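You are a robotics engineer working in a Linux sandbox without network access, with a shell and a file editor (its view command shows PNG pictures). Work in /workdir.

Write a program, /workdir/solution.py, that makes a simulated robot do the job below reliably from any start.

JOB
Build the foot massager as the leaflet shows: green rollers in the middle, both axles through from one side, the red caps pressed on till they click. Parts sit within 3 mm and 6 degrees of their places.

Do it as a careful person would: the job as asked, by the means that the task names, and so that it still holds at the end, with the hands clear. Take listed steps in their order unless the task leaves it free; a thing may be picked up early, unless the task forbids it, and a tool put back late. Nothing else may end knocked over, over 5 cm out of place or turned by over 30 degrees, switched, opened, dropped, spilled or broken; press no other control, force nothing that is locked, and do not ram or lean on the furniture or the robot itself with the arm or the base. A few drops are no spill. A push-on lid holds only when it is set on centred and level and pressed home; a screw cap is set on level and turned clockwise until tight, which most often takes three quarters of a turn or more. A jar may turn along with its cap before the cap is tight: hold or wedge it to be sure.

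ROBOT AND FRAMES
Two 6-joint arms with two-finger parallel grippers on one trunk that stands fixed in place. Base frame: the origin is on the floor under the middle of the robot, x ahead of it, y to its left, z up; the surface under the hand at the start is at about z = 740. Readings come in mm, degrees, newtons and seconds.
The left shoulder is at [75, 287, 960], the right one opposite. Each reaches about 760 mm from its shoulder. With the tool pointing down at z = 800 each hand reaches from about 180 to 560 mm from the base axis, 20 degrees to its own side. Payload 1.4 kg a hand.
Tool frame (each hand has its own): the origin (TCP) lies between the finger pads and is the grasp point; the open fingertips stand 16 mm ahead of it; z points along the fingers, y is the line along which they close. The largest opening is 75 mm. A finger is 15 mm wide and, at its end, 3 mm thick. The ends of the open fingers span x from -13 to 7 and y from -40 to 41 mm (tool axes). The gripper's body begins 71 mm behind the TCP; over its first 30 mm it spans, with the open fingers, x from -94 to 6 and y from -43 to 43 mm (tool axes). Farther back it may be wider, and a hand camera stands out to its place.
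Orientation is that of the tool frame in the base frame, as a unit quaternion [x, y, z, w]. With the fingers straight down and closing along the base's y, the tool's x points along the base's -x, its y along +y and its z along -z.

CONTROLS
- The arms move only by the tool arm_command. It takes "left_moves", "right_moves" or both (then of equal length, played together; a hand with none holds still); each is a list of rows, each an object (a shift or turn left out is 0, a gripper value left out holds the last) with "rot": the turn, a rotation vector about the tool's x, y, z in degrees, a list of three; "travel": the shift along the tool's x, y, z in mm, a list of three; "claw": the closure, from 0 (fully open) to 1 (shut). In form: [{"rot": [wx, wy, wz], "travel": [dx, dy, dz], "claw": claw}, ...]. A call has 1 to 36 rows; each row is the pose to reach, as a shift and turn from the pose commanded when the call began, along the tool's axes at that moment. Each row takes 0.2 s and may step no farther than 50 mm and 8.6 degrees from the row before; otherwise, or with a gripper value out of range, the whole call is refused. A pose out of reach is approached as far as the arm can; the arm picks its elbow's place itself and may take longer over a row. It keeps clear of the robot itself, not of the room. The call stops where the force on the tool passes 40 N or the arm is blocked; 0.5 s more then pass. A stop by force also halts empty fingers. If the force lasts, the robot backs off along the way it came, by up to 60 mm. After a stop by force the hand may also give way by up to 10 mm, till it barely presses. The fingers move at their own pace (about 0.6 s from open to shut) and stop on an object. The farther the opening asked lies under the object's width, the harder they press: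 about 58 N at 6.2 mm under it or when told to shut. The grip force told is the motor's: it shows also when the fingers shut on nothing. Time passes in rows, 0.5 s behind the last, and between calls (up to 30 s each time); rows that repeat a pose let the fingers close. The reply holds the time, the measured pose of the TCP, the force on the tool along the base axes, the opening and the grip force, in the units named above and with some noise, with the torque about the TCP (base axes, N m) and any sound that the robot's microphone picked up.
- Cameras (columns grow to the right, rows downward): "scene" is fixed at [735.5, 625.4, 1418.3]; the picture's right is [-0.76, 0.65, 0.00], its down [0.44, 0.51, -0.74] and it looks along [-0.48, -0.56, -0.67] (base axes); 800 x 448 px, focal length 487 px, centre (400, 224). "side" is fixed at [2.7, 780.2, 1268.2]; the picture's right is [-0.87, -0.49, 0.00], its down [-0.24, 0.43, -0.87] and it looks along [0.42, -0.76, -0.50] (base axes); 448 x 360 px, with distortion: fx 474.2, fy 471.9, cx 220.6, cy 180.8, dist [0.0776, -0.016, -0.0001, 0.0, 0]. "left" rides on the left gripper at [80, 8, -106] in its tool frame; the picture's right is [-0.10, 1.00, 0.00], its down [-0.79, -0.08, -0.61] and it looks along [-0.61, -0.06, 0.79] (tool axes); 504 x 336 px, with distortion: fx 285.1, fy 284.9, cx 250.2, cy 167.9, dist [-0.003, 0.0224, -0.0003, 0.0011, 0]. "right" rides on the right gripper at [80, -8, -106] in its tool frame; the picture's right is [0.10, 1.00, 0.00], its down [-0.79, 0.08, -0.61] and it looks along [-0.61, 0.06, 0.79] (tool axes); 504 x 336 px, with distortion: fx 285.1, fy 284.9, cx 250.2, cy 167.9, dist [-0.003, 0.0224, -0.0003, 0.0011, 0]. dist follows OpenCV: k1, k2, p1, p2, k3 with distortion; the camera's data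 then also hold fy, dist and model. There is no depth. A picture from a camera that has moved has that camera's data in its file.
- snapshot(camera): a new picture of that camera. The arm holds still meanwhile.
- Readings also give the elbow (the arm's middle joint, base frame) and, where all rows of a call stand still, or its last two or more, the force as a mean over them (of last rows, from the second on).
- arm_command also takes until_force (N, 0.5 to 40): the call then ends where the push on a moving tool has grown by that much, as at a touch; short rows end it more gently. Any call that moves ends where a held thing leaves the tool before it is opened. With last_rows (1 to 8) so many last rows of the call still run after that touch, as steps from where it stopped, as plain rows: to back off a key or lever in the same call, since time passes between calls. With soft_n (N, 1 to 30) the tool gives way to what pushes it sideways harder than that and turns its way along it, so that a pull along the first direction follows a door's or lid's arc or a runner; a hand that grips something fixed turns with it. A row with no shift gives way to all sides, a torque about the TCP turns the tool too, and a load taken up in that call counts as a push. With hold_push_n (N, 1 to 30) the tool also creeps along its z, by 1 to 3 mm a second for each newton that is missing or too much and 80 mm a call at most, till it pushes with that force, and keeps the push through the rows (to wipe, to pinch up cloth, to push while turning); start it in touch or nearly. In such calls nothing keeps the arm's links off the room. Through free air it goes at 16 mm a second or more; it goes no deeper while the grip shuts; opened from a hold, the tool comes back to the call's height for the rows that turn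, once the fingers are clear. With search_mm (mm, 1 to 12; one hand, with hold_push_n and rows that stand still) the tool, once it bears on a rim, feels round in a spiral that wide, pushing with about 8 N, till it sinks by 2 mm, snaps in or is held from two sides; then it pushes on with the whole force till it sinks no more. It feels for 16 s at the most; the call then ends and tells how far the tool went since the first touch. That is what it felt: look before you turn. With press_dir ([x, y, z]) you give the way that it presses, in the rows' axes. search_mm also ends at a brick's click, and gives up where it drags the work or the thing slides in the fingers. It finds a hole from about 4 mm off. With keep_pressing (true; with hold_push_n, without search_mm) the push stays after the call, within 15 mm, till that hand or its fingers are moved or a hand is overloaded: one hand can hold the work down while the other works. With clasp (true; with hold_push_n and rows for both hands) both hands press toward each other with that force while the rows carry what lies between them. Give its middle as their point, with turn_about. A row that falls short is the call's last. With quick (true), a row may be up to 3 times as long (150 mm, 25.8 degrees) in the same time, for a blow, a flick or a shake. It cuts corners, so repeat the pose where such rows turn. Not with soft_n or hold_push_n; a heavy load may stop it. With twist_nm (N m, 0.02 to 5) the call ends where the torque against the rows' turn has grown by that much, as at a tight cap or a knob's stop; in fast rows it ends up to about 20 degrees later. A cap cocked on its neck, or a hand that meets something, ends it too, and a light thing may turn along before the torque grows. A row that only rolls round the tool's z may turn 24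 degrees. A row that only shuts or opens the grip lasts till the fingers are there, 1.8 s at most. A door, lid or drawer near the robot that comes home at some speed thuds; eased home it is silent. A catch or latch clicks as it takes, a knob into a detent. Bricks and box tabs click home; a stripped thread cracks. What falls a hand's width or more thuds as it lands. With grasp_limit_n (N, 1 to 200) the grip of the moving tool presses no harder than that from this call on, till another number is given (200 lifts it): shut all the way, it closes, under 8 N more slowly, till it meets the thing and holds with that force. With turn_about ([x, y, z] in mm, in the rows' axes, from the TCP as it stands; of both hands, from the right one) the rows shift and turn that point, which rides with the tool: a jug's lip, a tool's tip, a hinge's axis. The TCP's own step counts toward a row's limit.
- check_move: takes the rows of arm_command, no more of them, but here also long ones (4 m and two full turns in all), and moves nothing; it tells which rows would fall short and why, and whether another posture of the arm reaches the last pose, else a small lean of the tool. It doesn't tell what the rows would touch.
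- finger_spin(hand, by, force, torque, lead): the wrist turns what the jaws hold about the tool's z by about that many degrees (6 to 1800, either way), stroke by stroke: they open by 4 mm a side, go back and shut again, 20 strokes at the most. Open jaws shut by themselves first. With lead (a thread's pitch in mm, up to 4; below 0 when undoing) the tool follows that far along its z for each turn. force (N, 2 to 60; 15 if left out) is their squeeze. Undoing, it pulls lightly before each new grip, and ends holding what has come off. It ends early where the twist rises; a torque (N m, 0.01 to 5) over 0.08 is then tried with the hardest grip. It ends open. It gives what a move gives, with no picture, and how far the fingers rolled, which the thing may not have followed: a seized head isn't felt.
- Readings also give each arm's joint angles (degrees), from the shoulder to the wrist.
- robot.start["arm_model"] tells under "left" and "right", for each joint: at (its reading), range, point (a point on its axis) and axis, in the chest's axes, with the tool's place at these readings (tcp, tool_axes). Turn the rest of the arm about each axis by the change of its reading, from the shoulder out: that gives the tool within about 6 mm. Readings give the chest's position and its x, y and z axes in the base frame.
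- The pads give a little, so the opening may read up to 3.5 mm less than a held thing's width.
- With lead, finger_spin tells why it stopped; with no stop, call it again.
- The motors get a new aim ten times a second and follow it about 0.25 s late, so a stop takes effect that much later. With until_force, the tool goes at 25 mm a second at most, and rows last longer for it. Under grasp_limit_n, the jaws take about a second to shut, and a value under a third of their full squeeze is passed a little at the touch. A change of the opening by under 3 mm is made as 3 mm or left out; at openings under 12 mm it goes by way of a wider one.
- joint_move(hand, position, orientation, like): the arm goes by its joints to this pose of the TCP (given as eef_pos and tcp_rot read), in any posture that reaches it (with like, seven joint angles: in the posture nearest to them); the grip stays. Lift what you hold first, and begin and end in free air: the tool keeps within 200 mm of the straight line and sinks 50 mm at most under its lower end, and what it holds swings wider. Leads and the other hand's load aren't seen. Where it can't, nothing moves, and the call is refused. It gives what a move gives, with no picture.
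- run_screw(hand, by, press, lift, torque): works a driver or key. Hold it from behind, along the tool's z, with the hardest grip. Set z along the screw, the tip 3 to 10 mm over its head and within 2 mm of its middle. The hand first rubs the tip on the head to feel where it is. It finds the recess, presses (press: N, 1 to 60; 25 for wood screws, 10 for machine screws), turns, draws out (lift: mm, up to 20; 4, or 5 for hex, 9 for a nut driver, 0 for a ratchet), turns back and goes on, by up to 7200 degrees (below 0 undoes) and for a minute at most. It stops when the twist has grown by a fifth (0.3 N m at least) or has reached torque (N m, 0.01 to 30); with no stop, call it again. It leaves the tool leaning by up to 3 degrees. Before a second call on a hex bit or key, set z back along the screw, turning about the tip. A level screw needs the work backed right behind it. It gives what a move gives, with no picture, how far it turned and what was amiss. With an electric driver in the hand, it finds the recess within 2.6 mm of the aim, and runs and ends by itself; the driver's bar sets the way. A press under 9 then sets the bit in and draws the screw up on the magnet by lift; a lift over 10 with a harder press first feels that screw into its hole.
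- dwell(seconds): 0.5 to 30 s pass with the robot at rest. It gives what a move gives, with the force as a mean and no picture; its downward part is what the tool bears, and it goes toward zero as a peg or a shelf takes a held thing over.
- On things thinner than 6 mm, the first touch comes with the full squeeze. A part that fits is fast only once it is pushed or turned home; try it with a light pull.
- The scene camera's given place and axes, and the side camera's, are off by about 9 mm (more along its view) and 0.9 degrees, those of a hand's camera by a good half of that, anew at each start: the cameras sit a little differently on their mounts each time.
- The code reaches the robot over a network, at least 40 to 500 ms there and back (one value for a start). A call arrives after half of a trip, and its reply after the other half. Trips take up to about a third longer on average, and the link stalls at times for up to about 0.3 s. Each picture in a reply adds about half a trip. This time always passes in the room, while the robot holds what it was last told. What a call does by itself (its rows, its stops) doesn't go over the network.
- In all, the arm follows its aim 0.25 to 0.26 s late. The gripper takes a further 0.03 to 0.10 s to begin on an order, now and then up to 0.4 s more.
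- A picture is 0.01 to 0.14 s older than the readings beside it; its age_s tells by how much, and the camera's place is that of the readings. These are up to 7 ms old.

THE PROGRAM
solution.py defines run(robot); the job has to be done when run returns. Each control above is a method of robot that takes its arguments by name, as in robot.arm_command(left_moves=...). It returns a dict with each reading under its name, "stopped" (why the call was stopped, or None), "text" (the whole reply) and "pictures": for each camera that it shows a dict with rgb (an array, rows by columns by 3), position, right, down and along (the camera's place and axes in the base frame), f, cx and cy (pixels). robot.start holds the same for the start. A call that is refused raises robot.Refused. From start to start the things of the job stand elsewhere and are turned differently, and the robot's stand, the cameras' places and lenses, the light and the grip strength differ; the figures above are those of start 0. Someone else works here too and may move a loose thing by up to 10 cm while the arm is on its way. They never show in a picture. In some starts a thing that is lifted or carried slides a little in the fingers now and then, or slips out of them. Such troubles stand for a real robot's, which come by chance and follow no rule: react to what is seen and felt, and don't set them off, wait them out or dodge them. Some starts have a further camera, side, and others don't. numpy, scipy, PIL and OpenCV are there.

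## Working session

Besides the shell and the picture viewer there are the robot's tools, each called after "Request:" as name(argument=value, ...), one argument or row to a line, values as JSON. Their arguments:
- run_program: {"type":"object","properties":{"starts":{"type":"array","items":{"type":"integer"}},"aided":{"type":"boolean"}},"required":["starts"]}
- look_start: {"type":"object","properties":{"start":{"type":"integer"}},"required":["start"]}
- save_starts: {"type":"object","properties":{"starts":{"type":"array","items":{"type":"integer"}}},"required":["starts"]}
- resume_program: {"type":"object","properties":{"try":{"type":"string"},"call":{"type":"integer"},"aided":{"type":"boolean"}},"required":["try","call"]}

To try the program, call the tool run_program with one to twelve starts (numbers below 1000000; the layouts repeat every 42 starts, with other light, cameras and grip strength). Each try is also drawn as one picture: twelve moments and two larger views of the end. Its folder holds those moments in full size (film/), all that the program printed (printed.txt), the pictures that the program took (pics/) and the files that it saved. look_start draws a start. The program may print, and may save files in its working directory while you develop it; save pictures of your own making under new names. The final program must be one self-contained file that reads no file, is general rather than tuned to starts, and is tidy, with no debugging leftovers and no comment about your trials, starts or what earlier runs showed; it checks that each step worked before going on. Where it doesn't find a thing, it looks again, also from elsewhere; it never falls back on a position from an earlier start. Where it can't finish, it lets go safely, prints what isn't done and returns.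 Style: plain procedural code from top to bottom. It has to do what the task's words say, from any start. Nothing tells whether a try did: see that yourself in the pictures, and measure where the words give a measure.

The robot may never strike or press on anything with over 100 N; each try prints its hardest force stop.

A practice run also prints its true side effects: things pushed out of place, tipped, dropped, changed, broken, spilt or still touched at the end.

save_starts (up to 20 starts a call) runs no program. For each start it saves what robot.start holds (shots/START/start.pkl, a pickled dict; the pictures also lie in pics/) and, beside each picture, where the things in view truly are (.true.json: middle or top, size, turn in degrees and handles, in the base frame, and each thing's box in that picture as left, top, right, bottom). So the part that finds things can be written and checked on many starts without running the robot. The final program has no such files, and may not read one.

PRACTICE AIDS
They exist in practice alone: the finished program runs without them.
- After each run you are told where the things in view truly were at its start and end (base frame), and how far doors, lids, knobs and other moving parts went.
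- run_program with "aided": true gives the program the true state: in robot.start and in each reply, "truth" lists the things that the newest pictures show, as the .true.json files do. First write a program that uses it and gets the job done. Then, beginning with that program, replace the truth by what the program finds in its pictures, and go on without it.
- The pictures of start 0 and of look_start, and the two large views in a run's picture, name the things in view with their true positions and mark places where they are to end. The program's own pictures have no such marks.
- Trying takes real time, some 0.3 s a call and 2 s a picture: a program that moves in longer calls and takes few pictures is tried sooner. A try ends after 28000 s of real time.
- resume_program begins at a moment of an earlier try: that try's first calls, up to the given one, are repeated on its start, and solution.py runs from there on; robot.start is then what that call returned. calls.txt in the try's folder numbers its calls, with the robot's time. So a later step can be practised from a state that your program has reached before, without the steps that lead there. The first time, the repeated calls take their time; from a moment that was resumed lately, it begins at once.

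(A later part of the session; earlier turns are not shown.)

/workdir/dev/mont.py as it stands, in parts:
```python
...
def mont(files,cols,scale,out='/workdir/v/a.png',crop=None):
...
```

```bash
cd /workdir; cat src/g_parts.py src/h_frame.py
```

```text
# ---------------------------------------------------------------- finding the parts

COLOUR = {"brown": BROWN, "green": GREEN, "cap": RED, "axle": DARK}
RADIUS = {"brown": ROLLER_RADIUS, "green": ROLLER_RADIUS, "cap": KNOB, "axle": KNOB}
LOOSE = [8, 8, 5, 0.01, 5, 12]        # how far a part may be from a first guess


def place_of(part):
    return world["frame"] @ part["seat"] if "seat" in part else part["place"]


def middle_of(part):
    """The middle of a part, or of an axle's head."""
    return apply(place_of(part), (-HEAD_LENGTH / 2 * (part["kind"] == "axle"), 0, 0))


def things(but=None):
    """The frame and the parts that aren't in a hand, as posed shapes."""
    parts = [(place_of(part), SHAPES[part["kind"]]) for part in world["parts"] if part is not but]
    return [(world["frame"], FRAME)] + parts


def shows(view, point):
    uv = pixels(view, point)
    return lookup(~view["gripper"], uv, False) and norm(point - view["camera"][:3, 3]) < 480


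def fit_part(views, place, kind, spread, blockers, rounds=([8, 6, 4], [4, 3, 2])):
    """Fit a part in several pictures at once."""
    shape = SHAPES[kind]
    for reaches in rounds:
        fits = [fit(view, place, shape, spread, reaches, gripper_of(view) + blockers) for view in views]
        place = fuse(place, spread, [found for found in fits if found["share"] > 0.4])
    agree = sum(found["agree"] for found in fits)
    share = sum(found["agree"] * found["share"] for found in fits) / max(agree, 1)
    return dict(kind=kind, place=place, agree=agree, share=share,
                sure=sum(found["agree"] >= 12 and found["share"] > 0.55 for found in fits))


def spots_of(views, kind):
    """Points at which the pictures agree on a patch of the part's colour and size."""
    height, size = TABLE_Z + RADIUS[kind] + 7, RADIUS[kind] / CELL
    if kind == "axle":
        views = [dict(view, label=np.where((view["label"] == GREY) & (view["light"] < 0.6), DARK, view["label"]))
                 for view in views]
    labels = np.array([seen_from_above(view, height) for view in views])
    share = (labels == COLOUR[kind]).sum(0) / ((labels != UNSEEN).sum(0) + 0.3)
    patches = cv2.GaussianBlur(share, (0, 0), 0.5 * size) - 0.9 * cv2.GaussianBlur(share, (0, 0), 1.5 * size)
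    patches[(world["leaflet"] < 5) | (distance_to(world["room"] > 0) > (20 if kind == "axle" else 120))] = 0
    return [np.r_[spot, height] for spot in peaks(patches, 0.15, 1.6 * RADIUS[kind])]


def shaft_directions(views, head):
    """The two likeliest directions of a shaft from this head."""
    yaws = np.arange(0, 360, 1.5)
    line = [(x, y, 0) for y in (0, 10, -10) for x in range(20, 170, 5)]
    points = np.array([apply(flat(*head, yaw), line) for yaw in yaws])
    score = np.zeros(len(yaws))
    for view in views:
        steel = np.isin(view["label"], (GREY, DARK)) & ~view["gripper"]
        steel = lookup(cv2.dilate(steel.astype(np.uint8), np.ones((3, 3))), pixels(view, points)).reshape(len(yaws), 3, -1)
        score += (steel[:, 0] * (1 - steel[:, 1:].mean(1))).sum(1)
    best = yaws[score.argmax()]
    return best, yaws[np.where(abs(wrap(yaws - best)) > 6, score, -1).argmax()]


def hollow(view, face):
    """Whether the end face of a cap, which looks along this pose's x, has a hole in it."""
    circle = np.array([(0, np.cos(a), np.sin(a)) for a in np.arange(0, 360, 30) * RAD])
    middle, rim = (np.median(lookup(view["rgb"][..., 0], pixels(view, apply(face, radius * circle))))
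                   for radius in (1.5, 7))
    say("   hollow", middle, rim)  #D
    return middle < 0.7 * rim


def identify(views, kind, spot):
    """The pose of a part near this point, however it lies, or None."""
    views = sorted((view for view in views if shows(view, spot)), key=lambda view: norm(spot - view["camera"][:3, 3]))
    views = [view for view in views if view["hand"] == views[0]["hand"]]
    if not views:
        return None
    if kind == "axle":
        guesses = [flat(*spot, yaw) @ shift(x=HEAD_LENGTH / 2) for yaw in shaft_directions(views[:3], spot)]
    else:
        guesses = [flat(*spot, yaw) for yaw in range(0, 180, 30)] + [shift(*spot) @ turn(y=-90)]
    best = max((fit_part(views[:3], guess, kind, LOOSE, things()[:1]) for guess in guesses),
               key=lambda found: found["agree"] * found["share"] ** 2)
    place = best["place"]
    say("   identify", kind, spot, len(views), best["agree"], best["share"], best["sure"], place[:3, 3], place[:3, 0] * 10)  #D
    if best["sure"] < min(2, len(views)) or not -10 < place[2, 3] - TABLE_Z - RADIUS[kind] < 60:
        return None
    if kind == "cap" and place[1, 0] < 0:
        place = place @ turn(z=180)
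    if kind != "axle" and abs(place[2, 0]) < np.sin(10 * RAD):
        place = flat(*place[:3, 3], yaw_of(place))
    return level(place)


def register(views, kind):
    """Note the loose parts of a kind that these pictures show, in place of those thought to be there."""
    world["parts"] = [part for part in world["parts"] if part["kind"] != kind or "seat" in part
                      or sum(shows(view, part["place"][:3, 3]) for view in views) < 2]

    def new(point):
        return all(norm(point - middle_of(part)) > 1.5 * RADIUS[kind] for part in world["parts"] if part["kind"] == kind)

    for spot in spots_of(views, kind):
        part = dict(kind=kind, place=identify(views, kind, spot) if new(spot) else None)
        if part["place"] is not None and new(middle_of(part)):
            world["parts"].append(part)


# ---------------------------------------------------------------- grips and the place of work

# The tool's pose on a level part. The axle is held with the camera on the side of its tip.
HOLD = {"brown": shift(-5, 0, 5) @ downward(0, 20), "green": shift(-5, 0, 5) @ downward(0, 20),
        "cap": shift(-6.5, 0, 6) @ downward(0, 35), "axle": shift(-12, 0, 4) @ downward(180, -15)}
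WORKER = {"brown": "right", "green": "right", "cap": "right", "axle": "left"}
LEANS = (0, 8, -8, 16, -16, 24, -24, 32, -32)
ROWS = (1, -1)
OUTER_SEAT = 41.5
AXLE_TRAVEL = SHAFT_LENGTH + 18
FOOTPRINT = np.array([(x, y, 0) for x in np.linspace(-76, 76, 9) for y in np.linspace(-70, 70, 9)])
CORRIDOR = np.array([(x, y, 0) for x in np.arange(-280, -76, 12) for y in np.linspace(-53, 53, 9)])


def seat(kind, row, x=0.0):
    """A part's place in the frame, whose x is the way that the axles go in. x shifts the part along it."""
    if kind == "axle":
        return shift(x - CHEEK_OUT, row * ROW, BORE)
    if kind == "cap":
        return shift(x + CHEEK_OUT + CAP_LENGTH / 2, row * ROW, BORE) @ turn(z=180)
    return shift(x, row * ROW, BORE - 1) @ turn(z=180)


def best_lean(hand, places, hold, gap=None, bodies=()):
    """The least roll about a part's axis with which the hand can hold it at all these places, or None."""
    for room in (9, 3):
        for lean in LEANS:
            tools = [place @ turn(x=lean) @ hold for place in places]
            joints = [joints_for(hand, each) for each in tools]
            if any(q is None or joint_room(hand, q) < room for q in joints):
                continue
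            points = np.vstack([apply(each, hand_points(gap or 45)) for each in tools])
            if clear_of_leaflet(points) and points[:, 2].min() > TABLE_Z and clearance(points, bodies) > 0:
                return lean
    return None


def within_reach(frame):
    """Whether the hands can fit every part with the frame standing there."""
    jobs = [("brown", OUTER_SEAT, -OUTER_SEAT, 14), ("axle", -AXLE_TRAVEL - 10, 10, 24), ("cap", 40, -10, 16)]
    for (kind, first, last, most), row in itertools.product(jobs, ROWS):
        lean = best_lean(WORKER[kind], [frame @ seat(kind, row, x) for x in (first, last)], HOLD[kind])
        if lean is None or abs(lean) > most + 2:
            return False
    return True


def obstacles():
    """A map of the distance to the tray, the rack, the leaflet and the loose parts."""
    layer = np.minimum(world["stock"], world["leaflet"] - 10)
    for part in world["parts"]:
        shaft = [(apply(place_of(part), (x, 0, 0)), 4) for x in range(0, 171, 8) if part["kind"] == "axle"]
        for point, radius in [(middle_of(part), 1.2 * RADIUS[part["kind"]])] + shaft:
            layer = np.minimum(layer, norm(GRID - point[:2], axis=2) - radius)
    return layer


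def work_cost(frames):
    """How unsuitable places of the frame are: far from the shoulders, askew, or cramped."""
    def placed(points):
        return points @ frames[:, :3, :3].transpose(0, 2, 1) + frames[:, None, :3, 3]

    layer = obstacles()
    rim = on_map(world["room"], placed(0.8 * FOOTPRINT)).min(1)
    room, corridor = (on_map(layer, placed(points), 99).min(1) for points in (FOOTPRINT, CORRIDOR))
    cost = (wrap(np.arctan2(frames[:, 1, 0], frames[:, 0, 0]) / RAD + 95) / 20) ** 2
    for hand, xs in (("left", (-100, -270)), ("right", (-20, 100))):
        ends = placed(np.array([(x, row * ROW, 0) for x in xs for row in ROWS]))
        cost += (np.maximum(norm(ends[..., :2] - arms[hand]["points"][0, :2], axis=2).max(1) - 380, 0) / 70) ** 2
    cost += sum((np.maximum(ample - have, 0) / 15) ** 2 for ample, have in ((50, rim), (35, room), (28, corridor)))
    return np.where((rim > 5) & (room > 6) & (corridor > 4), cost, np.inf)


def choose_work_place():
    frames = np.array([on_table(x, y, yaw) for x in range(280, 620, 10) for y in range(-120, 240, 10)
                       for yaw in range(-130, -69, 5)])
    cost = work_cost(frames)
    for i in np.argsort(cost)[:min(300, np.isfinite(cost).sum())]:
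        if within_reach(frames[i]):
            say("work place", frames[i][:2, 3], yaw_of(frames[i]), cost[i], cost.min())  #D
            return frames[i]
    raise Mishap("there is no place to work within reach of both hands")


# ---------------------------------------------------------------- moving the frame

CHEEK_HOLDS = [shift(side * (CHEEK_IN + CHEEK_OUT) / 2, 0, 40) @ downward(heading, pitch)
               for side in (1, -1) for heading in (90, -90) for pitch in (0, 15, 30, -15)]


def carry_plan(goal):
    """A hand, its hold on a cheek and the frame's places on the way to the goal, or to a halt before it."""
    start, room = world["frame"], obstacles()
    spin = wrap(yaw_of(goal) - yaw_of(start), 180)
    for shifted, turned in ((1, 1), (1, 0.5), (0.5, 0.5), (1, 0), (0.5, 0)):
        for whole, delay in itertools.product((spin, spin - 180 * np.sign(spin)), (1, 3)):
            places = [flat(*(start[:3, 3] + (goal - start)[:3, 3] * shifted * share),
                           yaw_of(start) + whole * turned * share ** delay) for share in np.linspace(0, 1, 9)]
            footprints = np.array([apply(place, FOOTPRINT) for place in places])
            least = min(12, on_map(world["leaflet"], footprints[0]).min() - 3)
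            if on_map(world["leaflet"], footprints).min() < least or on_map(room, footprints[-1]).min() < 6:
                continue
            if on_map(world["room"], apply(places[-1], 0.8 * FOOTPRINT)).min() < 5:
                continue
            lift = shift(z=14 if on_map(room, footprints[1:]).min() > 8 else 62)
            places = [start] + [lift @ place for place in places] + places[-1:]
            options = []
            for hand, hold in itertools.product(HANDS, CHEEK_HOLDS):
                tools = [place @ hold for place in [shift(z=45) @ start, *places, shift(z=45) @ places[-1]]]
                joints = list(itertools.takewhile(lambda q: q is not None, (joints_for(hand, each) for each in tools)))
                if len(joints) == len(tools) and all(clear_of_leaflet(apply(each, hand_points(45))) for each in tools):
                    options.append((min(15, *(joint_room(hand, q) for q in joints)) - 25 * hold[2, 2], hand, hold))
            if options:
                say("carry", shifted, turned, whole, delay, lift[2, 3], max(options, key=lambda option: option[0])[:2], max(options, key=lambda option: option[0])[2][:3, 2])  #D
                return *max(options, key=lambda option: option[0])[1:], places
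    raise Mishap("neither hand can move the frame")


def touched_frame(place=None):
    """The frame may have moved: the next pictures tell afresh where it stands."""
    add_stand(world["frame"] if place is None else place)


def see_frame(hand, heading=None):
    """Look at the frame, from further sides if need be, and over the whole table at last."""
    park(OTHER[hand])
    middle = apply(world["frame"], (0, 0, 25))
    heading = bearing(hand, middle) if heading is None else heading
    for swerve, tilt, distance in ((0, 25, 270), (40, 20, 380), (-40, 20, 380)):
        view = look(hand, middle, heading + swerve, tilt, distance)
        if view and take_in_frame(view):
            return view
    if not find_frame(survey(hand) + survey(OTHER[hand])):
        raise Mishap("the frame is not to be seen")
    raise Mishap("the frame has moved far")


def carry_frame(goal):
    hand, hold, places = carry_plan(goal)
    see_frame(hand, yaw_of(places[0] @ hold @ turn(y=180)))
    if max(np.divide(gap_between(places[0], world["frame"]), (15, 8))) > 1:
        return
    grasp = world["frame"] @ hold
    travel(hand, shift(z=45) @ grasp)
    set_gap(hand, 50)
    settle(hand, shift(z=45) @ grasp, 2)
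    touched_frame()
    if creep(hand, grasp, 15) and shut(hand, CHEEK_OUT - CHEEK_IN):
        path = [arms[hand]["q"]]
        for place in places[1:-1]:
            path += line(hand, path[-1], place @ hold, 20)
        if follow(hand, path[1:], touching=True):
            move(hand, shift(z=-1.5) @ places[-1] @ hold, 3, touching=True)
        else:
            move(hand, pose(tool(hand)[:3, :3], np.r_[tool(hand)[:2, 3], grasp[2, 3]]), 4, touching=True)
        say("carried", arms[hand]["gap"], to_step(inv(places[-1] @ hold) @ tool(hand)))  #D
        touched_frame(tool(hand) @ inv(hold))
    set_gap(hand, 50)
    move(hand, shift(z=45) @ tool(hand), touching=True)
    set_gap(hand, 75)
    see_frame(hand)


def face_frame():
    """Call that way the frame's x which leads to the robot's right."""
    if world["frame"][1, 0] > 0:
        touched_frame(world["frame"] @ turn(z=180))


def place_frame():
    """Bring the frame to where both hands can work on it."""
    goal = choose_work_place()
    for _ in range(6):
        face_frame()
        now, best = work_cost(np.array([world["frame"], goal]))
        say("frame at", world["stands"][-1], "cost", now, best)  #D
        if now < best + 1.5 and within_reach(world["frame"]):
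            return
        carry_frame(goal)
    raise Mishap("the frame doesn't come to the place of work")
```

```bash
cd /workdir; cat src/i_handling.py src/j_steps.py dev/main.py dev/devkit.py dev/lib.py build.py; cat lg
```

```text
# ---------------------------------------------------------------- taking parts

OPENING = {"brown": 62, "green": 62, "cap": 40, "axle": 40}


def shut(hand, width):
    """Shut the fingers and tell whether they hold something of this width."""
    set_gap(hand, 0)
    say("shut", hand, arms[hand]["gap"])  #D
    return width - 7 < arms[hand]["gap"] < width + 5


def loose(kind):
    return [part for part in world["parts"] if part["kind"] == kind and "seat" not in part]


def search(kind, hand, near):
    """Look for loose parts round a point, then over the whole table."""
    park(OTHER[hand])
    target = (*near[:2], TABLE_Z + 20)
    views = [look(hand, target, bearing(hand, near) + swerve, 20, 360) for swerve in (-60, 0, 60)]
    register([view for view in views if view], kind)
    count = sum(part["kind"] == kind for part in world["parts"])
    if count < (4 if kind == "brown" else 2):
        register(survey(hand) + survey(OTHER[hand]), kind)


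def grasp_for(hand, part):
    """The part's pose, turned and rolled as the hand can best take it, or None."""
    kind = part["kind"]
    ways = [part["place"]] + [part["place"] @ turn(z=180)] * (kind in ("brown", "green"))
    for place in sorted(ways, key=lambda way: way[:3, 0] @ world["frame"][:3, 0]):
        lean = best_lean(hand, [place @ shift(z=z) for z in (0, 60)], HOLD[kind], OPENING[kind], things(part))
        if lean is not None:
            return place @ turn(x=lean)
    return None


def check_hold(hand):
    held = arms[hand]["held"]
    if arms[hand]["gap"] < 2 * RADIUS[held["kind"]] - 7:
        raise Mishap("the " + held["kind"] + " part has slipped out")


def held_place(hand):
    return tool(hand) @ arms[hand]["held"]["grip"]


def hand_bodies(hand):
    return [(tool(hand), fingers(arms[hand]["gap"])), (tool(hand), PALM)]


def sight_held(hand, views):
    """Measure how the held part lies in the fingers, in which it may have slid or swivelled."""
    check_hold(hand)
    held = arms[hand]["held"]
    blockers = things() + hand_bodies(hand)
    fits = []
    for droop in (0, 4, -4, 8, -8, 12, -12, 17, -17, 22, 28, 34):
        guess = tool(hand) @ turn(y=droop * np.sign(held["grip"][1, 1])) @ held["grip"]
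        spread = [3, 0.3, 3, 0.01, 2, 0.5] if views[0]["hand"] == hand else [3, 1.5, 3, 0.01, 3, 1.2]
        fits.append(fit_part(views, guess, held["kind"], spread, blockers, ([12, 8, 5], [4, 3, 2])))
        found = fits[-1]  #D
        say("held seen", droop, len(views), found["agree"], found["share"], found["sure"], to_step(inv(held_place(hand)) @ found["place"]))  #D
        if fits[-1]["sure"] == len(views) and fits[-1]["share"] > 0.8:
            break
    found = max(fits, key=lambda each: each["agree"] * each["share"])
    for i, view in enumerate(views): show(view, [(found["place"], held["shape"])], f"held{i}", gripper_of(view) + blockers)  #D
    if not found["sure"]:
        raise Mishap("the " + held["kind"] + " part is not to be seen in the hand")
    held["grip"] = inv(tool(hand)) @ found["place"]


def fetch(kind):
    """Take a loose part of this kind, after a close look from two sides."""
    hand = WORKER[kind]
    arm = arms[hand]
    if arm["held"]:
        return
    park(OTHER[hand])
    if not loose(kind):
        search(kind, hand, world["frame"][:3, 3])
    parts = sorted(loose(kind), key=lambda part: norm(middle_of(part) - world["frame"][:3, 3]))
    part, place = next(((part, place) for part in parts for place in [grasp_for(hand, part)] if place is not None),
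                       (None, None))
    if part is None:
        raise Mishap("there is no " + kind + " part that the hand can take")
    middle = middle_of(part)
    set_gap(hand, OPENING[kind])
    across = min((yaw_of(place) + 90, yaw_of(place) - 90), key=lambda yaw: abs(wrap(yaw - bearing(hand, middle))))
    views = [look(hand, middle, across, 30, 210)]
    travel(hand, place @ shift(z=60) @ HOLD[kind])
    views = [view for view in views + [snap(hand)] if view]
    lying = level(place)
    found = fit_part(views, slide(views[-1], lying, SHAPES[kind], 14)[0], kind, [6, 6, 4, 0.01, 1, 8], things(part))
    say("close look", kind, found["agree"], found["share"], found["sure"], to_step(inv(lying) @ found["place"]))  #D
    for i, view in enumerate(views): show(view, [(found["place"], SHAPES[kind])], f"look{i}")  #D
    if found["sure"] < len(views):
        search(kind, hand, middle)
        raise Mishap("the " + kind + " part isn't where it was")
    part["place"] = found["place"]
    if kind == "cap" and hollow(views[-1], found["place"] @ turn(z=180) @ shift(x=CAP_LENGTH / 2)):
        part["place"] = found["place"] @ turn(z=180)
        raise Mishap("the cap lies the other way round")
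    place = found["place"] @ inv(lying) @ place
    grasp = place @ HOLD[kind]
    move(hand, place @ shift(z=24) @ HOLD[kind])
    settle(hand, place @ shift(z=24) @ HOLD[kind], 1.5)
    if creep(hand, grasp, 9):
        settle(hand, grasp, 1.5, tries=3)
    taken = shut(hand, 2 * RADIUS[kind])
    if taken:
        world["parts"] = [other for other in world["parts"] if other is not part]
        offset = apply(inv(tool(hand)), place[:3, 3]) * [1, 0, 1]
        arm["held"] = dict(kind=kind, shape=SHAPES[kind], grip=pose(inv(HOLD[kind])[:3, :3], offset))
    else:
        set_gap(hand, OPENING[kind])
    move(hand, raised(hand, tool(hand)) if taken else place @ shift(z=60) @ HOLD[kind], touching=True)
    if not taken:
        search(kind, hand, middle)
        raise Mishap("the fingers missed the " + kind + " part")
    check_hold(hand)


def release(hand, place):
    """Open the fingers a little and draw them off a part that now lies at this pose."""
    arm = arms[hand]
    set_gap(hand, 2 * RADIUS[arm["held"]["kind"]] + 9)
    arm["held"] = None
    move(hand, shift(*place[:3, 2] * 45) @ tool(hand), 8, touching=True)


# ---------------------------------------------------------------- the rollers

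def along_frame(sign):
    return yaw_of(world["frame"]) + (0 if sign > 0 else 180)


def see_rollers(view):
    """Measure the seated rollers along their axis. Gives those that aren't in their cradles."""
    strays = []
    for part in world["parts"]:
        if "seat" in part and part["kind"] in ("brown", "green"):
            found = fit_part([view], place_of(part), part["kind"], [4, 2, 0.5, 0.01, 0.5, 3], things(part))
            offset = to_step(inv(place_of(part)) @ found["place"])
            if found["sure"] and abs(offset[1]) < 3.5 and abs(offset[5]) < 8:
                part["seat"] = part["seat"] @ shift(x=offset[0])
            else:
                strays.append(part)
            say("   seated", part["kind"], part["seat"][:2, 3], found["agree"], found["share"], offset)  #D
    show(view, things()[:1] + [(place_of(p), SHAPES[p["kind"]]) for p in world["parts"] if "seat" in p], "seated")  #D
    return strays


def seated(kinds, row):
    return [part for part in world["parts"] if part["kind"] in kinds and "seat" in part and part["seat"][1, 3] * row > 0]


def lay_roller(kind, row, side):
    """Lower a roller into its cradle. An outer one comes down clear of its cheek and is then pushed up to it."""
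    hand = WORKER[kind]
    fetch(kind)
    held = arms[hand]["held"]
    x = side * (OUTER_SEAT - 4) if side else np.mean([part["seat"][0, 3] for part in seated(["brown"], row)])

    def spot(dx, z):
        return world["frame"] @ shift(z=z) @ seat(kind, row, x + dx) @ turn(x=lean) @ inv(held["grip"])

    see_frame(hand, along_frame(-1))
    lean = best_lean(hand, [world["frame"] @ shift(z=z) @ seat(kind, row, x) for z in (50, 5)],
                     inv(held["grip"]), 2 * ROLLER_RADIUS + 9, things())
    if lean is None:
        raise Mishap("the hand has no room over the frame")
    travel(hand, spot(0, 50))
    view = snap(hand)
    sight_held(hand, [view])
    if not take_in_frame(view) or miss(hand, spot(0, 50)) > 15:
        raise Mishap("the frame isn't where it was")
    touched_frame()
    for dx in (0, -3 * side, -6 * side) if side else (0, 2.5, -2.5, 5, -5):
        settle(hand, spot(dx, 49), 0.8, focus(loose=tool(hand)[2, :3]))
        if creep(hand, spot(dx, 4), 7, 3):
            break
        move(hand, spot(dx, 49), touching=True)
    else:
        raise Mishap("the roller meets something on its way down")
    settle(hand, spot(8 * side if side else dx, -0.5), 1.2, tries=3)
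    say("laid", lean, dx, apply(inv(world["frame"]), held_place(hand)[:3, 3]))  #D
    release(hand, spot(0, 0) @ held["grip"])
    world["parts"].append(dict(kind=kind, seat=seat(kind, row, side * OUTER_SEAT)))
    see_rollers(see_frame(hand, yaw_of(world["frame"]) + 90))


# ---------------------------------------------------------------- the axles

def sight_axle(viewpoints):
    """Measure with the right camera how the axle in the left hand lies to the frame."""
    target = apply(held_place("left"), (SHAFT_LENGTH - 10, 0, 0))
    views = [look("right", target, yaw_of(world["frame"]) + heading, tilt, 280) for heading, tilt in viewpoints]
    views = [view for view in views if view and take_in_frame(view)]
    if not views:
        raise Mishap("the frame is out of sight")
    sight_held("left", views)


def push_axle(row):
    hand = "left"
    fetch("axle")
    held = arms[hand]["held"]
    see_frame(hand)

    def spot(x, z=0):
        return world["frame"] @ shift(z=z) @ seat("axle", row, x) @ turn(x=lean) @ inv(held["grip"])

    lean = best_lean(hand, [world["frame"] @ seat("axle", row, x) for x in (-AXLE_TRAVEL, 5)], inv(held["grip"]))
    if lean is None:
        raise Mishap("the hand has no room beside the frame")
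    travel(hand, spot(-AXLE_TRAVEL, 15))
    sight_axle([(115, 45)])
    weights = focus(apply(held["grip"], [(0, 0, 0), (SHAFT_LENGTH, 0, 0)]), held["grip"][:3, 0])
    move(hand, spot(-AXLE_TRAVEL + 8))
    settle(hand, spot(-AXLE_TRAVEL + 8), 1.0, weights)
    sight_axle([(140, 10), (110, 45)])
    settle(hand, spot(-AXLE_TRAVEL + 10), 1.0, weights)
    for x in (-150, -110, -70, -40, -20, 2):
        done = creep(hand, spot(x), 8, 1.5, weights)
        say("axle in", x, done, to_step(inv(spot(x) @ held["grip"]) @ tool(hand) @ held["grip"]))  #D
        touched_frame()
        view = snap("right")
        take_in_frame(view)
        show(view, [(world["frame"], FRAME), (tool(hand) @ held["grip"], SHAPES["axle"])], "in")  #D
        say("TRUTH", truth_local())  #D
    release(hand, spot(0) @ held["grip"])
    world["parts"].append(dict(kind="axle", seat=seat("axle", row)))


def truth_local():
    """true parts in the true frame's axes"""
    T = DEV["truth"][max(DEV["truth"])] if DEV["truth"] else []
    F = [t for t in T if "frame" in t["name"]]
    if not F: return "no frame"
    yaw = F[0]["yaw"] + (0 if np.sin(F[0]["yaw"] * RAD) < 0 else 180)
    f = flat(*F[0]["centre"][:2], TABLE_Z, yaw)
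    return f"frame {F[0]['centre']} {yaw} " + " ".join(f"{t['name'][:4]}{apply(inv(f), t['centre'])}" for t in T if "frame" not in t["name"] and norm(apply(inv(f), t["centre"])[:2]) < 130)
def stages():
    def first():
        survey("left"); survey("right")
        find_frame(world["views"]); map_table(25)
        study_frame("right", 5); study_frame("left", 5)
        map_table(0)
        for kind in SHAPES: register(world["views"], kind)
        say("parts", [(p["kind"], p["place"][:3, 3], round(yaw_of(p["place"]))) for p in world["parts"]])
    def second():
        place_frame()
        study_frame("left", 5); study_frame("right", 5)
        say("misfits", [round(s["misfit"]) for s in world["sightings"]], [arms[h]["zero"] for h in HANDS])
    yield "studied", first
    yield "placed", second
    for row in ROWS:
        for kind, x in (("brown", -1), ("brown", 1), ("green", 0)):
            yield f"{kind}{row}_{x:.0f}", lambda: lay_roller(kind, row, x)
        yield f"axle{row}", lambda: push_axle(row)
    for row in ROWS:
        yield f"cap{row}", lambda: press_cap(row)
def run(robot):
    robot = Spy(robot)
    world.update(robot=robot, sightings=[], stands=[], views=[], parts=[], heard="")
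    if RESUME: restore(RESUME); note(robot.start) if "left_eef_pos" in robot.start else None
    else:
        for hand in HANDS: set_up_arm(hand, robot.start)
        note(robot.start)
        world["views"] += [sight_fingers(prepare(hand, robot.start["pictures"][hand])) for hand in HANDS]
    skip = bool(RESUME)
    try:
        for name, step in stages():
            if skip: skip = not RESUME.endswith(f"state_{name}.pkl"); continue
            step(); say("TRUTH", truth_local()); checkpoint(name)
            if name == STOP: break
    except Exception:
        say(traceback.format_exc()); checkpoint("failed")
    say("real", time.time() - DEV["t0"])


# ======== development only
import pickle, time, os, sys, traceback
from PIL import Image
np.set_printoptions(precision=1, suppress=True, linewidth=200)
DEV = dict(n=0, trace=[], shown=0, t=0, truth={}, t0=time.time(), offline=False)
PAL = np.array([(0,0,0),(60,90,200),(128,128,128),(240,200,100),(130,60,20),(255,0,0),(0,200,0)], np.uint8)
def say(*a):
    text = f"[{DEV['n']} {DEV['t']:.0f}s] " + " ".join(f"{x:.2f}" if isinstance(x, float) else str(x) for x in a)
    if DEV["offline"]: print(text); return
    with open("log.txt", "a") as f: f.write(text + "\n")
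def trace(hand, path, aims, way, before, touching):
    DEV["trace"].append(dict(n=DEV["n"], hand=hand, goal=path[-1], aim=aims[-1], way=way, before=before, q=arms[hand]["q"], touching=touching, rows=len(path), droop=arms[hand]["droop"].copy()))
def draw(view, items=(), k=2, gamma=.8, blockers=None, lab=False):
    im = cv2.resize(PAL[view['label']] if lab else (255*(view['rgb'].clip(0,255)/255)**gamma).astype(np.uint8), None, fx=k, fy=k, interpolation=cv2.INTER_NEAREST if lab else cv2.INTER_CUBIC)
    for place, shape in items:
        P, N = outline(view, place, shape, gripper_of(view) if blockers is None else blockers); uv = pixels(view, apply(place, P))
        if len(uv) == 0: continue
        o = find_edges(view, uv, N, shape, 3)
        for u, x in zip(uv, o): cv2.circle(im, tuple(int(round(a)) for a in (u+.5)*k-.5), 1, (255,0,255) if np.isnan(x) else (0,255,255) if abs(x) < 2*shape['rough'] else (255,255,0), -1)
    return im
def show(view, items, name, blockers=None):
    if DEV["offline"]: return
    Image.fromarray(draw(view, items, blockers=blockers)).save(f"o{DEV['n']:03d}_{name}.jpg", quality=88)
def checkpoint(name):
    keep = {k: v for k, v in world.items() if k != "robot"}
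    def slim(v): return {k: (x if k not in ("rgb", "light") else x.astype(np.float16)) for k, x in v.items()}
    memo = {}
    def one(v, full):
        if id(v) not in memo: memo[id(v)] = slim(v) if full else {k: x for k, x in v.items() if k in ("hand", "q")}
        return memo[id(v)]
    keep["views"] = [one(v, name in ("survey", "studied")) for v in world["views"]]
    if name not in ("survey", "studied"): keep["views"] = []
    keep["sightings"] = [dict(s, view=one(s["view"], False)) for s in world["sightings"]]
    pickle.dump((arms, keep, DEV), open(f"state_{name}.pkl", "wb")); say("CHECKPOINT", name)
def restore(path):
    A, W, D = pickle.load(open(path, "rb"))
    arms.clear(); arms.update(A); world.update(W); DEV.update({k: D[k] for k in ("n", "t", "truth")})
    for v in world["views"]:
        for k in ("rgb", "light"): v[k] = v[k].astype(np.float32)
class Spy:
    def __init__(self, robot): self.robot = robot; self.start = robot.start; self.Refused = robot.Refused; self.see(robot.start)
    def see(self, r):
        DEV["t"] = r.get("t", DEV["t"])
        if r.get("truth"): DEV["truth"][DEV["n"]] = r["truth"]
        if "text" in r and not DEV["offline"]: open("texts.txt", "a").write(f"--- {DEV['n']}\n" + r["text"] + "\n")
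        odd = [l for l in r.get("text", "").split("\n") if l and not l.startswith(("t:", "left", "right", "chest"))]
        if odd and "t" in r and DEV["n"]: say("TEXT", odd)
        return r
    def __getattr__(self, name):
        def call(**k):
            r = getattr(self.robot, name)(**k); DEV["n"] += 1
            return self.see(r)
        return call
def truth(name=""):
    if not DEV["truth"]: return []
    return [(t["name"][:6], t["centre"], t["yaw"], t["tilt"]) for t in DEV["truth"][max(DEV["truth"])] if name in t["name"]]
"""offline access to the solution's pieces"""
import glob,pickle,os,json,time
_src=''.join(open(f).read() for f in sorted(glob.glob('/workdir/src/*.py')))+open('/workdir/dev/devkit.py').read()
open('/workdir/dev/_all.py','w').write(_src)
exec(compile(_src,'/workdir/dev/_all.py','exec'))
DEV['offline']=True
np.set_printoptions(precision=2,suppress=True,linewidth=200)
from mont import mont
def begin_offline(st):
    arms.clear();world.clear();world.update(sightings=[],stands=[],views=[])
    for h in HANDS: set_up_arm(h,st)
    note(st)
    return {h:sight_fingers(prepare(h,st['pictures'][h])) for h in HANDS}
def crop(view,im,pt,r,k):
    u,v=(pixels(view,np.array(pt))*k).astype(int);im=np.pad(im,((r*k*2,)*2,(r*k*2,)*2,(0,0)));u=np.clip(u,-r*k,504*k)+2*r*k;v=np.clip(v,-r*k,336*k)+2*r*k
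    return np.ascontiguousarray(im[v-r*k:v+r*k,u-r*k:u+r*k])
def load_pic(f,gap=75):
    p=json.load(open(f[:-4]+'.json'));p['rgb']=np.array(Image.open(f).convert('RGB'));h='left' if 'left' in f.split('/')[-1] else 'right'
    arms[h]['gap']=gap;C=given_camera(p)@inv(arms[h]['mount']);arms[h]['q']=joints_for(h,arms[h]['base']@C)+arms[h]['zero']
    return mask_gripper(prepare(h,p))
"""build.py final | dev [extra.py]"""
import sys,glob,re
src=''.join(open(f).read() for f in sorted(glob.glob('/workdir/src/*.py')))
if sys.argv[1]=='final':
    src=''.join(l for l in src.splitlines(True) if not l.rstrip().endswith('#D')).rstrip()+'\n'
else:
    src+=open('/workdir/dev/devkit.py').read()
    opt=dict(a.split('=') for a in sys.argv[2:])
    src+=f"RESUME={opt.get('resume') and glob.glob('/workdir/runs/'+opt['resume'].replace(':','*/state_')+'.pkl')[0]!r}\nSTOP={opt.get('stop')!r}\n"
    if opt.get('resume'):
        import pickle;f=glob.glob('/workdir/runs/'+opt['resume'].replace(':','*/state_')+'.pkl')[0];print(f,'call',pickle.load(open(f,'rb'))[2]['n'])
    src+=open('/workdir/dev/'+opt.get('main','main.py')).read()
compile(src,'solution.py','exec')
open('/workdir/solution.py','w').write(src)
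print(len(src.splitlines()),'lines')
#!/bin/bash
# lg [prefix] : print the log of a run without the trivial lines
if [ -n "$1" ]; then d=$(ls -d /workdir/runs/$1*/ | tail -1); else d=$(ls -d /workdir/runs/*/ | tail -1); fi
echo $d; cut -c1-190 $d/log.txt | grep -v -e 'settle [a-z]* \[[0-9.]*\]$' -e CHECKPOINT -e '~~~' -e '   identify'
```

View /workdir/start0/pics/000_scene.png

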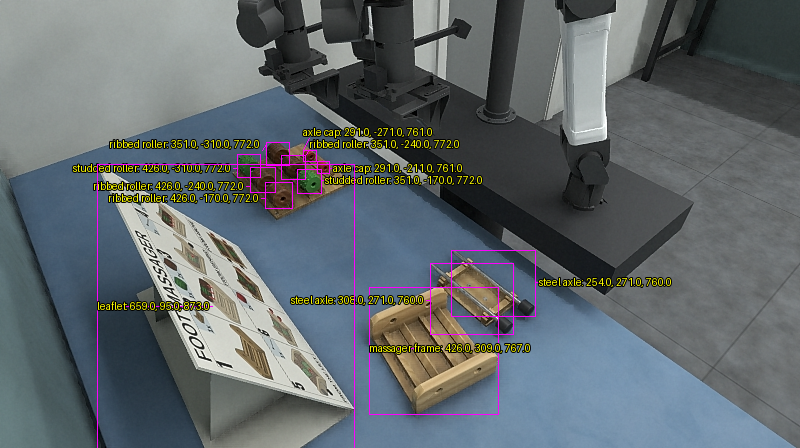

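```bash
cd /workdir; ls runs/019_start0 | head -80; ./lg 019 | tail -70; cat dev/mont.py; cat dev/ed.py
```

```text
calls.txt
film
film.png
log.txt
o091_look0.jpg
o091_look1.jpg
o106_held0.jpg
o123_seated.jpg
o128_look0.jpg
o128_look1.jpg
o138_held0.jpg
o157_seated.jpg
o162_look0.jpg
o162_look1.jpg
o175_held0.jpg
o211_seated.jpg
o217_look0.jpg
o217_look1.jpg
o230_held0.jpg
o237_held0.jpg
o237_held1.jpg
o247_in.jpg
o259_in.jpg
o266_in.jpg
o271_in.jpg
o276_in.jpg
o278_in.jpg
pics
printed.txt
solution.py
state_axle1.pkl
state_brown1_-1.pkl
state_brown1_1.pkl
state_green1_0.pkl
texts.txt
[211 364s] frame seen right 177 0.98 [-0.1  0.2  0.3 -0.  -0.3 -0. ]
[211 364s]    seated brown [-44.3  33. ] 30 1.00 [ 1.3  0.5 -0.1  0.  -0.   0.4]
[211 364s]    seated brown [43.9 33. ] 25 1.00 [-2.2  0.5 -0.   0.  -0.  -0.8]
[211 364s]    seated green [ 1.9 33. ] 55 0.98 [-1.9  1.6 -0.1  0.   0.  -0.2]
[211 364s] TRUTH frame [335.0, -6.0, 767.0] 254.0 ribb[-41.7  32.8  33. ] ribb[41.6 32.7 33. ] stud[ 2.  32.8 33. ]
[217 378s] close look axle 274 0.88 2 [ 0.3 -1.8 -0.3  0.   1.1  0.2]
[222 385s] shut left 20.70
[226 395s] frame seen left 129 0.97 [-1.1 -0.8 -0.6 -0.2 -0.2 -0.1]
[230 407s] frame seen right 63 0.95 [-0.3  1.6  0.6 -0.2 -0.5 -0.1]
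[230 407s] held seen 0 1 48 0.46 0 [ 0.2  1.3  0.4 -0.  -0.1  0.2]
[230 407s] held seen 4 1 54 0.51 0 [-0.9  1.3  2.   0.   1.5  1. ]
[230 407s] held seen -4 1 51 0.49 0 [ 1.   1.2  0.3  0.  -0.8 -0.4]
[230 407s] held seen 8 1 60 0.57 1 [-1.   1.9  2.1  0.1  2.   1.3]
[230 407s] held seen -8 1 53 0.51 0 [ 1.6  1.   0.3  0.1 -1.5 -0.8]
[230 407s] held seen 12 1 47 0.45 0 [-0.6  1.8  0.6  0.2  2.   2. ]
[230 407s] held seen -12 1 53 0.51 0 [ 2.2  0.7  0.6  0.2 -2.1 -1.3]
[230 407s] held seen 17 1 0 0.00 0 [-1.6 -0.  -3.2  0.  17.   0. ]
[230 407s] held seen -17 1 5 0.06 0 [  0.6  -0.    3.5  -0.  -17.    0. ]
[230 407s] held seen 22 1 0 0.00 0 [-2.2  0.  -4.   0.  22.   0. ]
[230 407s] held seen 28 1 4 0.04 0 [-3.1 -0.  -4.9  0.  28.  -0. ]
[230 407s] held seen 34 1 0 0.00 0 [-4.   0.  -5.7  0.  34.   0. ]
[233 411s]    settle left [2.7 2.1 0.5]
[237 417s] frame seen right 71 1.00 [ 0.2 -0.  -0.3 -0.1 -0.3  0. ]
[237 417s] frame seen right 76 0.79 [-0.2  1.3  0.4  0.2 -0.5 -0.3]
[237 417s] held seen 0 2 109 0.72 1 [ 0.4  0.1 -0.4 -0.  -1.1 -0.6]
[237 417s] held seen 4 2 112 0.74 1 [ 0.3  0.  -0.7  0.1 -1.2 -0.6]
[237 417s] held seen -4 2 107 0.72 1 [ 0.6  0.2 -0.2 -0.1 -1.1 -0.7]
[237 417s] held seen 8 2 111 0.73 1 [ 0.3 -0.1 -0.3  0.2 -0.7 -0.3]
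[237 417s] held seen -8 2 110 0.73 1 [ 0.8  0.3 -0.9 -0.1 -1.7 -0.9]
[237 417s] held seen 12 2 108 0.70 1 [ 0.5  0.1 -0.7  0.3 -0.8 -0.3]
[237 417s] held seen -12 2 108 0.72 1 [-0.4  0.1 -0.3 -0.1 -1.8 -1.1]
[237 417s] held seen 17 2 107 0.72 1 [ 1.8  1.1 -1.4  0.8  0.9  0.5]
[237 417s] held seen -17 2 2 0.02 0 [ -0.1   0.    3.1  -0.4 -17.    0. ]
[237 417s] held seen 22 2 3 0.03 0 [-1.2  0.  -3.8  0.5 22.  -0. ]
[237 417s] held seen 28 2 0 0.00 0 [-1.8  0.  -4.7  0.6 28.  -0. ]
[237 417s] held seen 34 2 2 0.02 0 [-2.5  0.1 -5.6  0.8 34.  -0. ]
[240 421s]    settle left [2.4 3.9 1.1 1. ]
[242 423s]    settle left [2.9 1. ]
[246 427s]    settle left [2.8 1.9 1.6]
[246 427s] creep held up 2 4 [ 1.2  0.6 -0.4]
[246 427s] axle in -150 False [-7.2  1.  -0.6  0.   0.3  0.1]
[247 427s] frame seen right 70 0.77 [-0.1  1.3  0.1  0.2 -0.4 -0.2]
[247 427s] TRUTH frame [335.0, -6.0, 767.0] 254.0 ribb[-41.7  32.8  33. ] ribb[41.6 32.7 33. ] stud[ 2.  32.8 33. ]
[249 430s]    settle left [1.9 0.9]
[251 432s]    settle left [1.5 0.7]
[254 435s]    settle left [1.7 1. ]
[256 437s]    settle left [1.5 1.4]
[258 439s]    settle left [2.  1.4]
[258 439s] axle in -110 True [-0.9  0.5 -0.7  0.1  0.3  0. ]
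[259 439s] frame seen right 71 0.79 [ 0.2  0.3 -0.   0.3 -0.4 -0.1]
[259 439s] TRUTH frame [335.0, -6.0, 767.0] 254.0 ribb[-36.   31.3  35. ] ribb[42.6 33.  33. ] stud[ 3.  33.1 33. ] stee[-111.6   33.5   35. ]
[265 446s] axle in -70 True [-0.4 -0.1 -0.4 -0.3  0.2  0.2]
[266 446s] frame seen right 72 0.80 [ 0.2  0.3  0.   0.1 -0.4 -0.1]
[266 446s] TRUTH frame [335.0, -6.0, 767.0] 254.0 ribb[-36.3  32.2  35. ] ribb[42.6 33.  33. ] stud[ 3.5 31.2 36. ] stee[-70.8  32.8  35. ]
[270 450s] axle in -40 True [-2.2 -1.2 -0.4 -0.6  0.2  0.2]
[271 450s] frame seen right 71 0.80 [-0.  -0.4  0.2  0.2 -0.3 -0. ]
[271 450s] TRUTH frame [335.0, -6.0, 767.0] 254.0 ribb[-35.3  32.5  35. ] ribb[42.1 30.8 36. ] stud[ 3.5 31.2 35. ] stee[-43.6  32.2  36. ]
[275 455s] HALT None ['left hand out of reach, approached as far as the arm can: row 1 (row 1: the arm would meet the other arm; short by 6.0 mm and 1.0 degrees)']
[275 455s] creep held up 2 3 [1.  4.9 0.3]
[275 455s] axle in -20 False [-5.1 -0.2  0.3 -0.6  0.3  0.5]
[276 455s] frame seen right 71 0.79 [ 0.3  0.3  0.2  0.2 -0.4 -0.2]
[276 455s] TRUTH frame [335.0, -6.0, 767.0] 254.0 ribb[-35.3  32.5  35. ] ribb[43.1 31.1 35. ] stud[ 3.5 31.2 35. ] stee[-25.9  32.1  36. ]
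[277 456s] HALT None ['left hand out of reach, approached as far as the arm can: row 1 (row 1: the arm would meet the other arm; short by 11.0 mm and 1.0 degrees)']
[277 456s] creep held up 0 4 [1.6 6.6 0.1]
[277 456s] axle in 2 False [-27.3  -0.6   0.2  -0.6   0.3   0.6]
[278 456s] frame seen right 71 0.77 [ 0.1  0.1  0.2  0.1 -0.3 -0.1]
[278 456s] TRUTH frame [335.0, -6.0, 767.0] 254.0 ribb[-35.3  32.5  35. ] ribb[43.1 31.1 35. ] stud[ 3.3 32.1 35. ] stee[-25.9  32.1  36. ]
[280 458s] HALT None ['left hand out of reach, approached as far as the arm can: row 1 (row 1: the arm would meet the other arm; short by 10.0 mm and 1.0 degrees)']
[280 458s] TRUTH frame [335.0, -6.0, 767.0] 254.0 ribb[-35.3  32.5  34. ] ribb[42.6 33.  34. ] stud[ 3.3 32.1 34. ] stee[-26.1  33.1  35. ]
[280 458s] real 278.37
import sys,glob
from PIL import Image, ImageDraw
def mont(files,cols,scale,out='/workdir/v/a.png',crop=None):
    ims=[Image.open(f).convert('RGB') if isinstance(f,str) else Image.fromarray(f) for f in files]
    if crop: ims=[i.crop(crop) for i in ims]
    ims=[i.resize((int(i.width*scale),int(i.height*scale)),Image.LANCZOS) for i in ims]
    w=max(i.width for i in ims);h=max(i.height for i in ims)
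    W=Image.new('RGB',(w*cols,h*((len(ims)+cols-1)//cols)))
    for k,i in enumerate(ims):
        if isinstance(files[k],str): ImageDraw.Draw(i).text((3,3),files[k].split('/')[-1],fill=(255,255,0))
        W.paste(i,((k%cols)*w,(k//cols)*h))
    W.save(out)
if __name__=='__main__':
    d=glob.glob(f'/workdir/runs/{sys.argv[1]}*')[0]
    cols=int(sys.argv[2]);sc=float(sys.argv[3])
    al=[f for f in sorted(glob.glob(f'{d}/pics/*.png'),key=lambda f:int(f.split('/')[-1].split('_')[0])) if '/000_' not in f]
    fs=[al[int(a)] for a in sys.argv[4:]]
    mont(fs,cols,sc)
def sub(f,a,b,n=1):
    f='/workdir/'+f
    s=open(f).read(); assert s.count(a)>=1,(f,a); open(f,'w').write(s.replace(a,b) if n==0 else s.replace(a,b,n))
def redef(f,name,new):
    """replace a top-level def"""
    import re
    f='/workdir/'+f;s=open(f).read();a=s.index('def '+name+'(')
    m=re.search(r'\n\n\n(?=\S)',s[a:]);b=a+m.start() if m else len(s.rstrip())
    open(f,'w').write(s[:a]+new.strip('\n')+s[b:] if new.strip() else s[:a]+s[b+3:])
```

```bash
cd /workdir; python3 -c "
import sys; sys.path.insert(0,'dev')
from mont import mont
d='runs/019_start0/'
mont([d+f for f in ['o230_held0.jpg','o237_held0.jpg','o237_held1.jpg','o271_in.jpg']],2,0.95)"
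```

```text
(no output)
```

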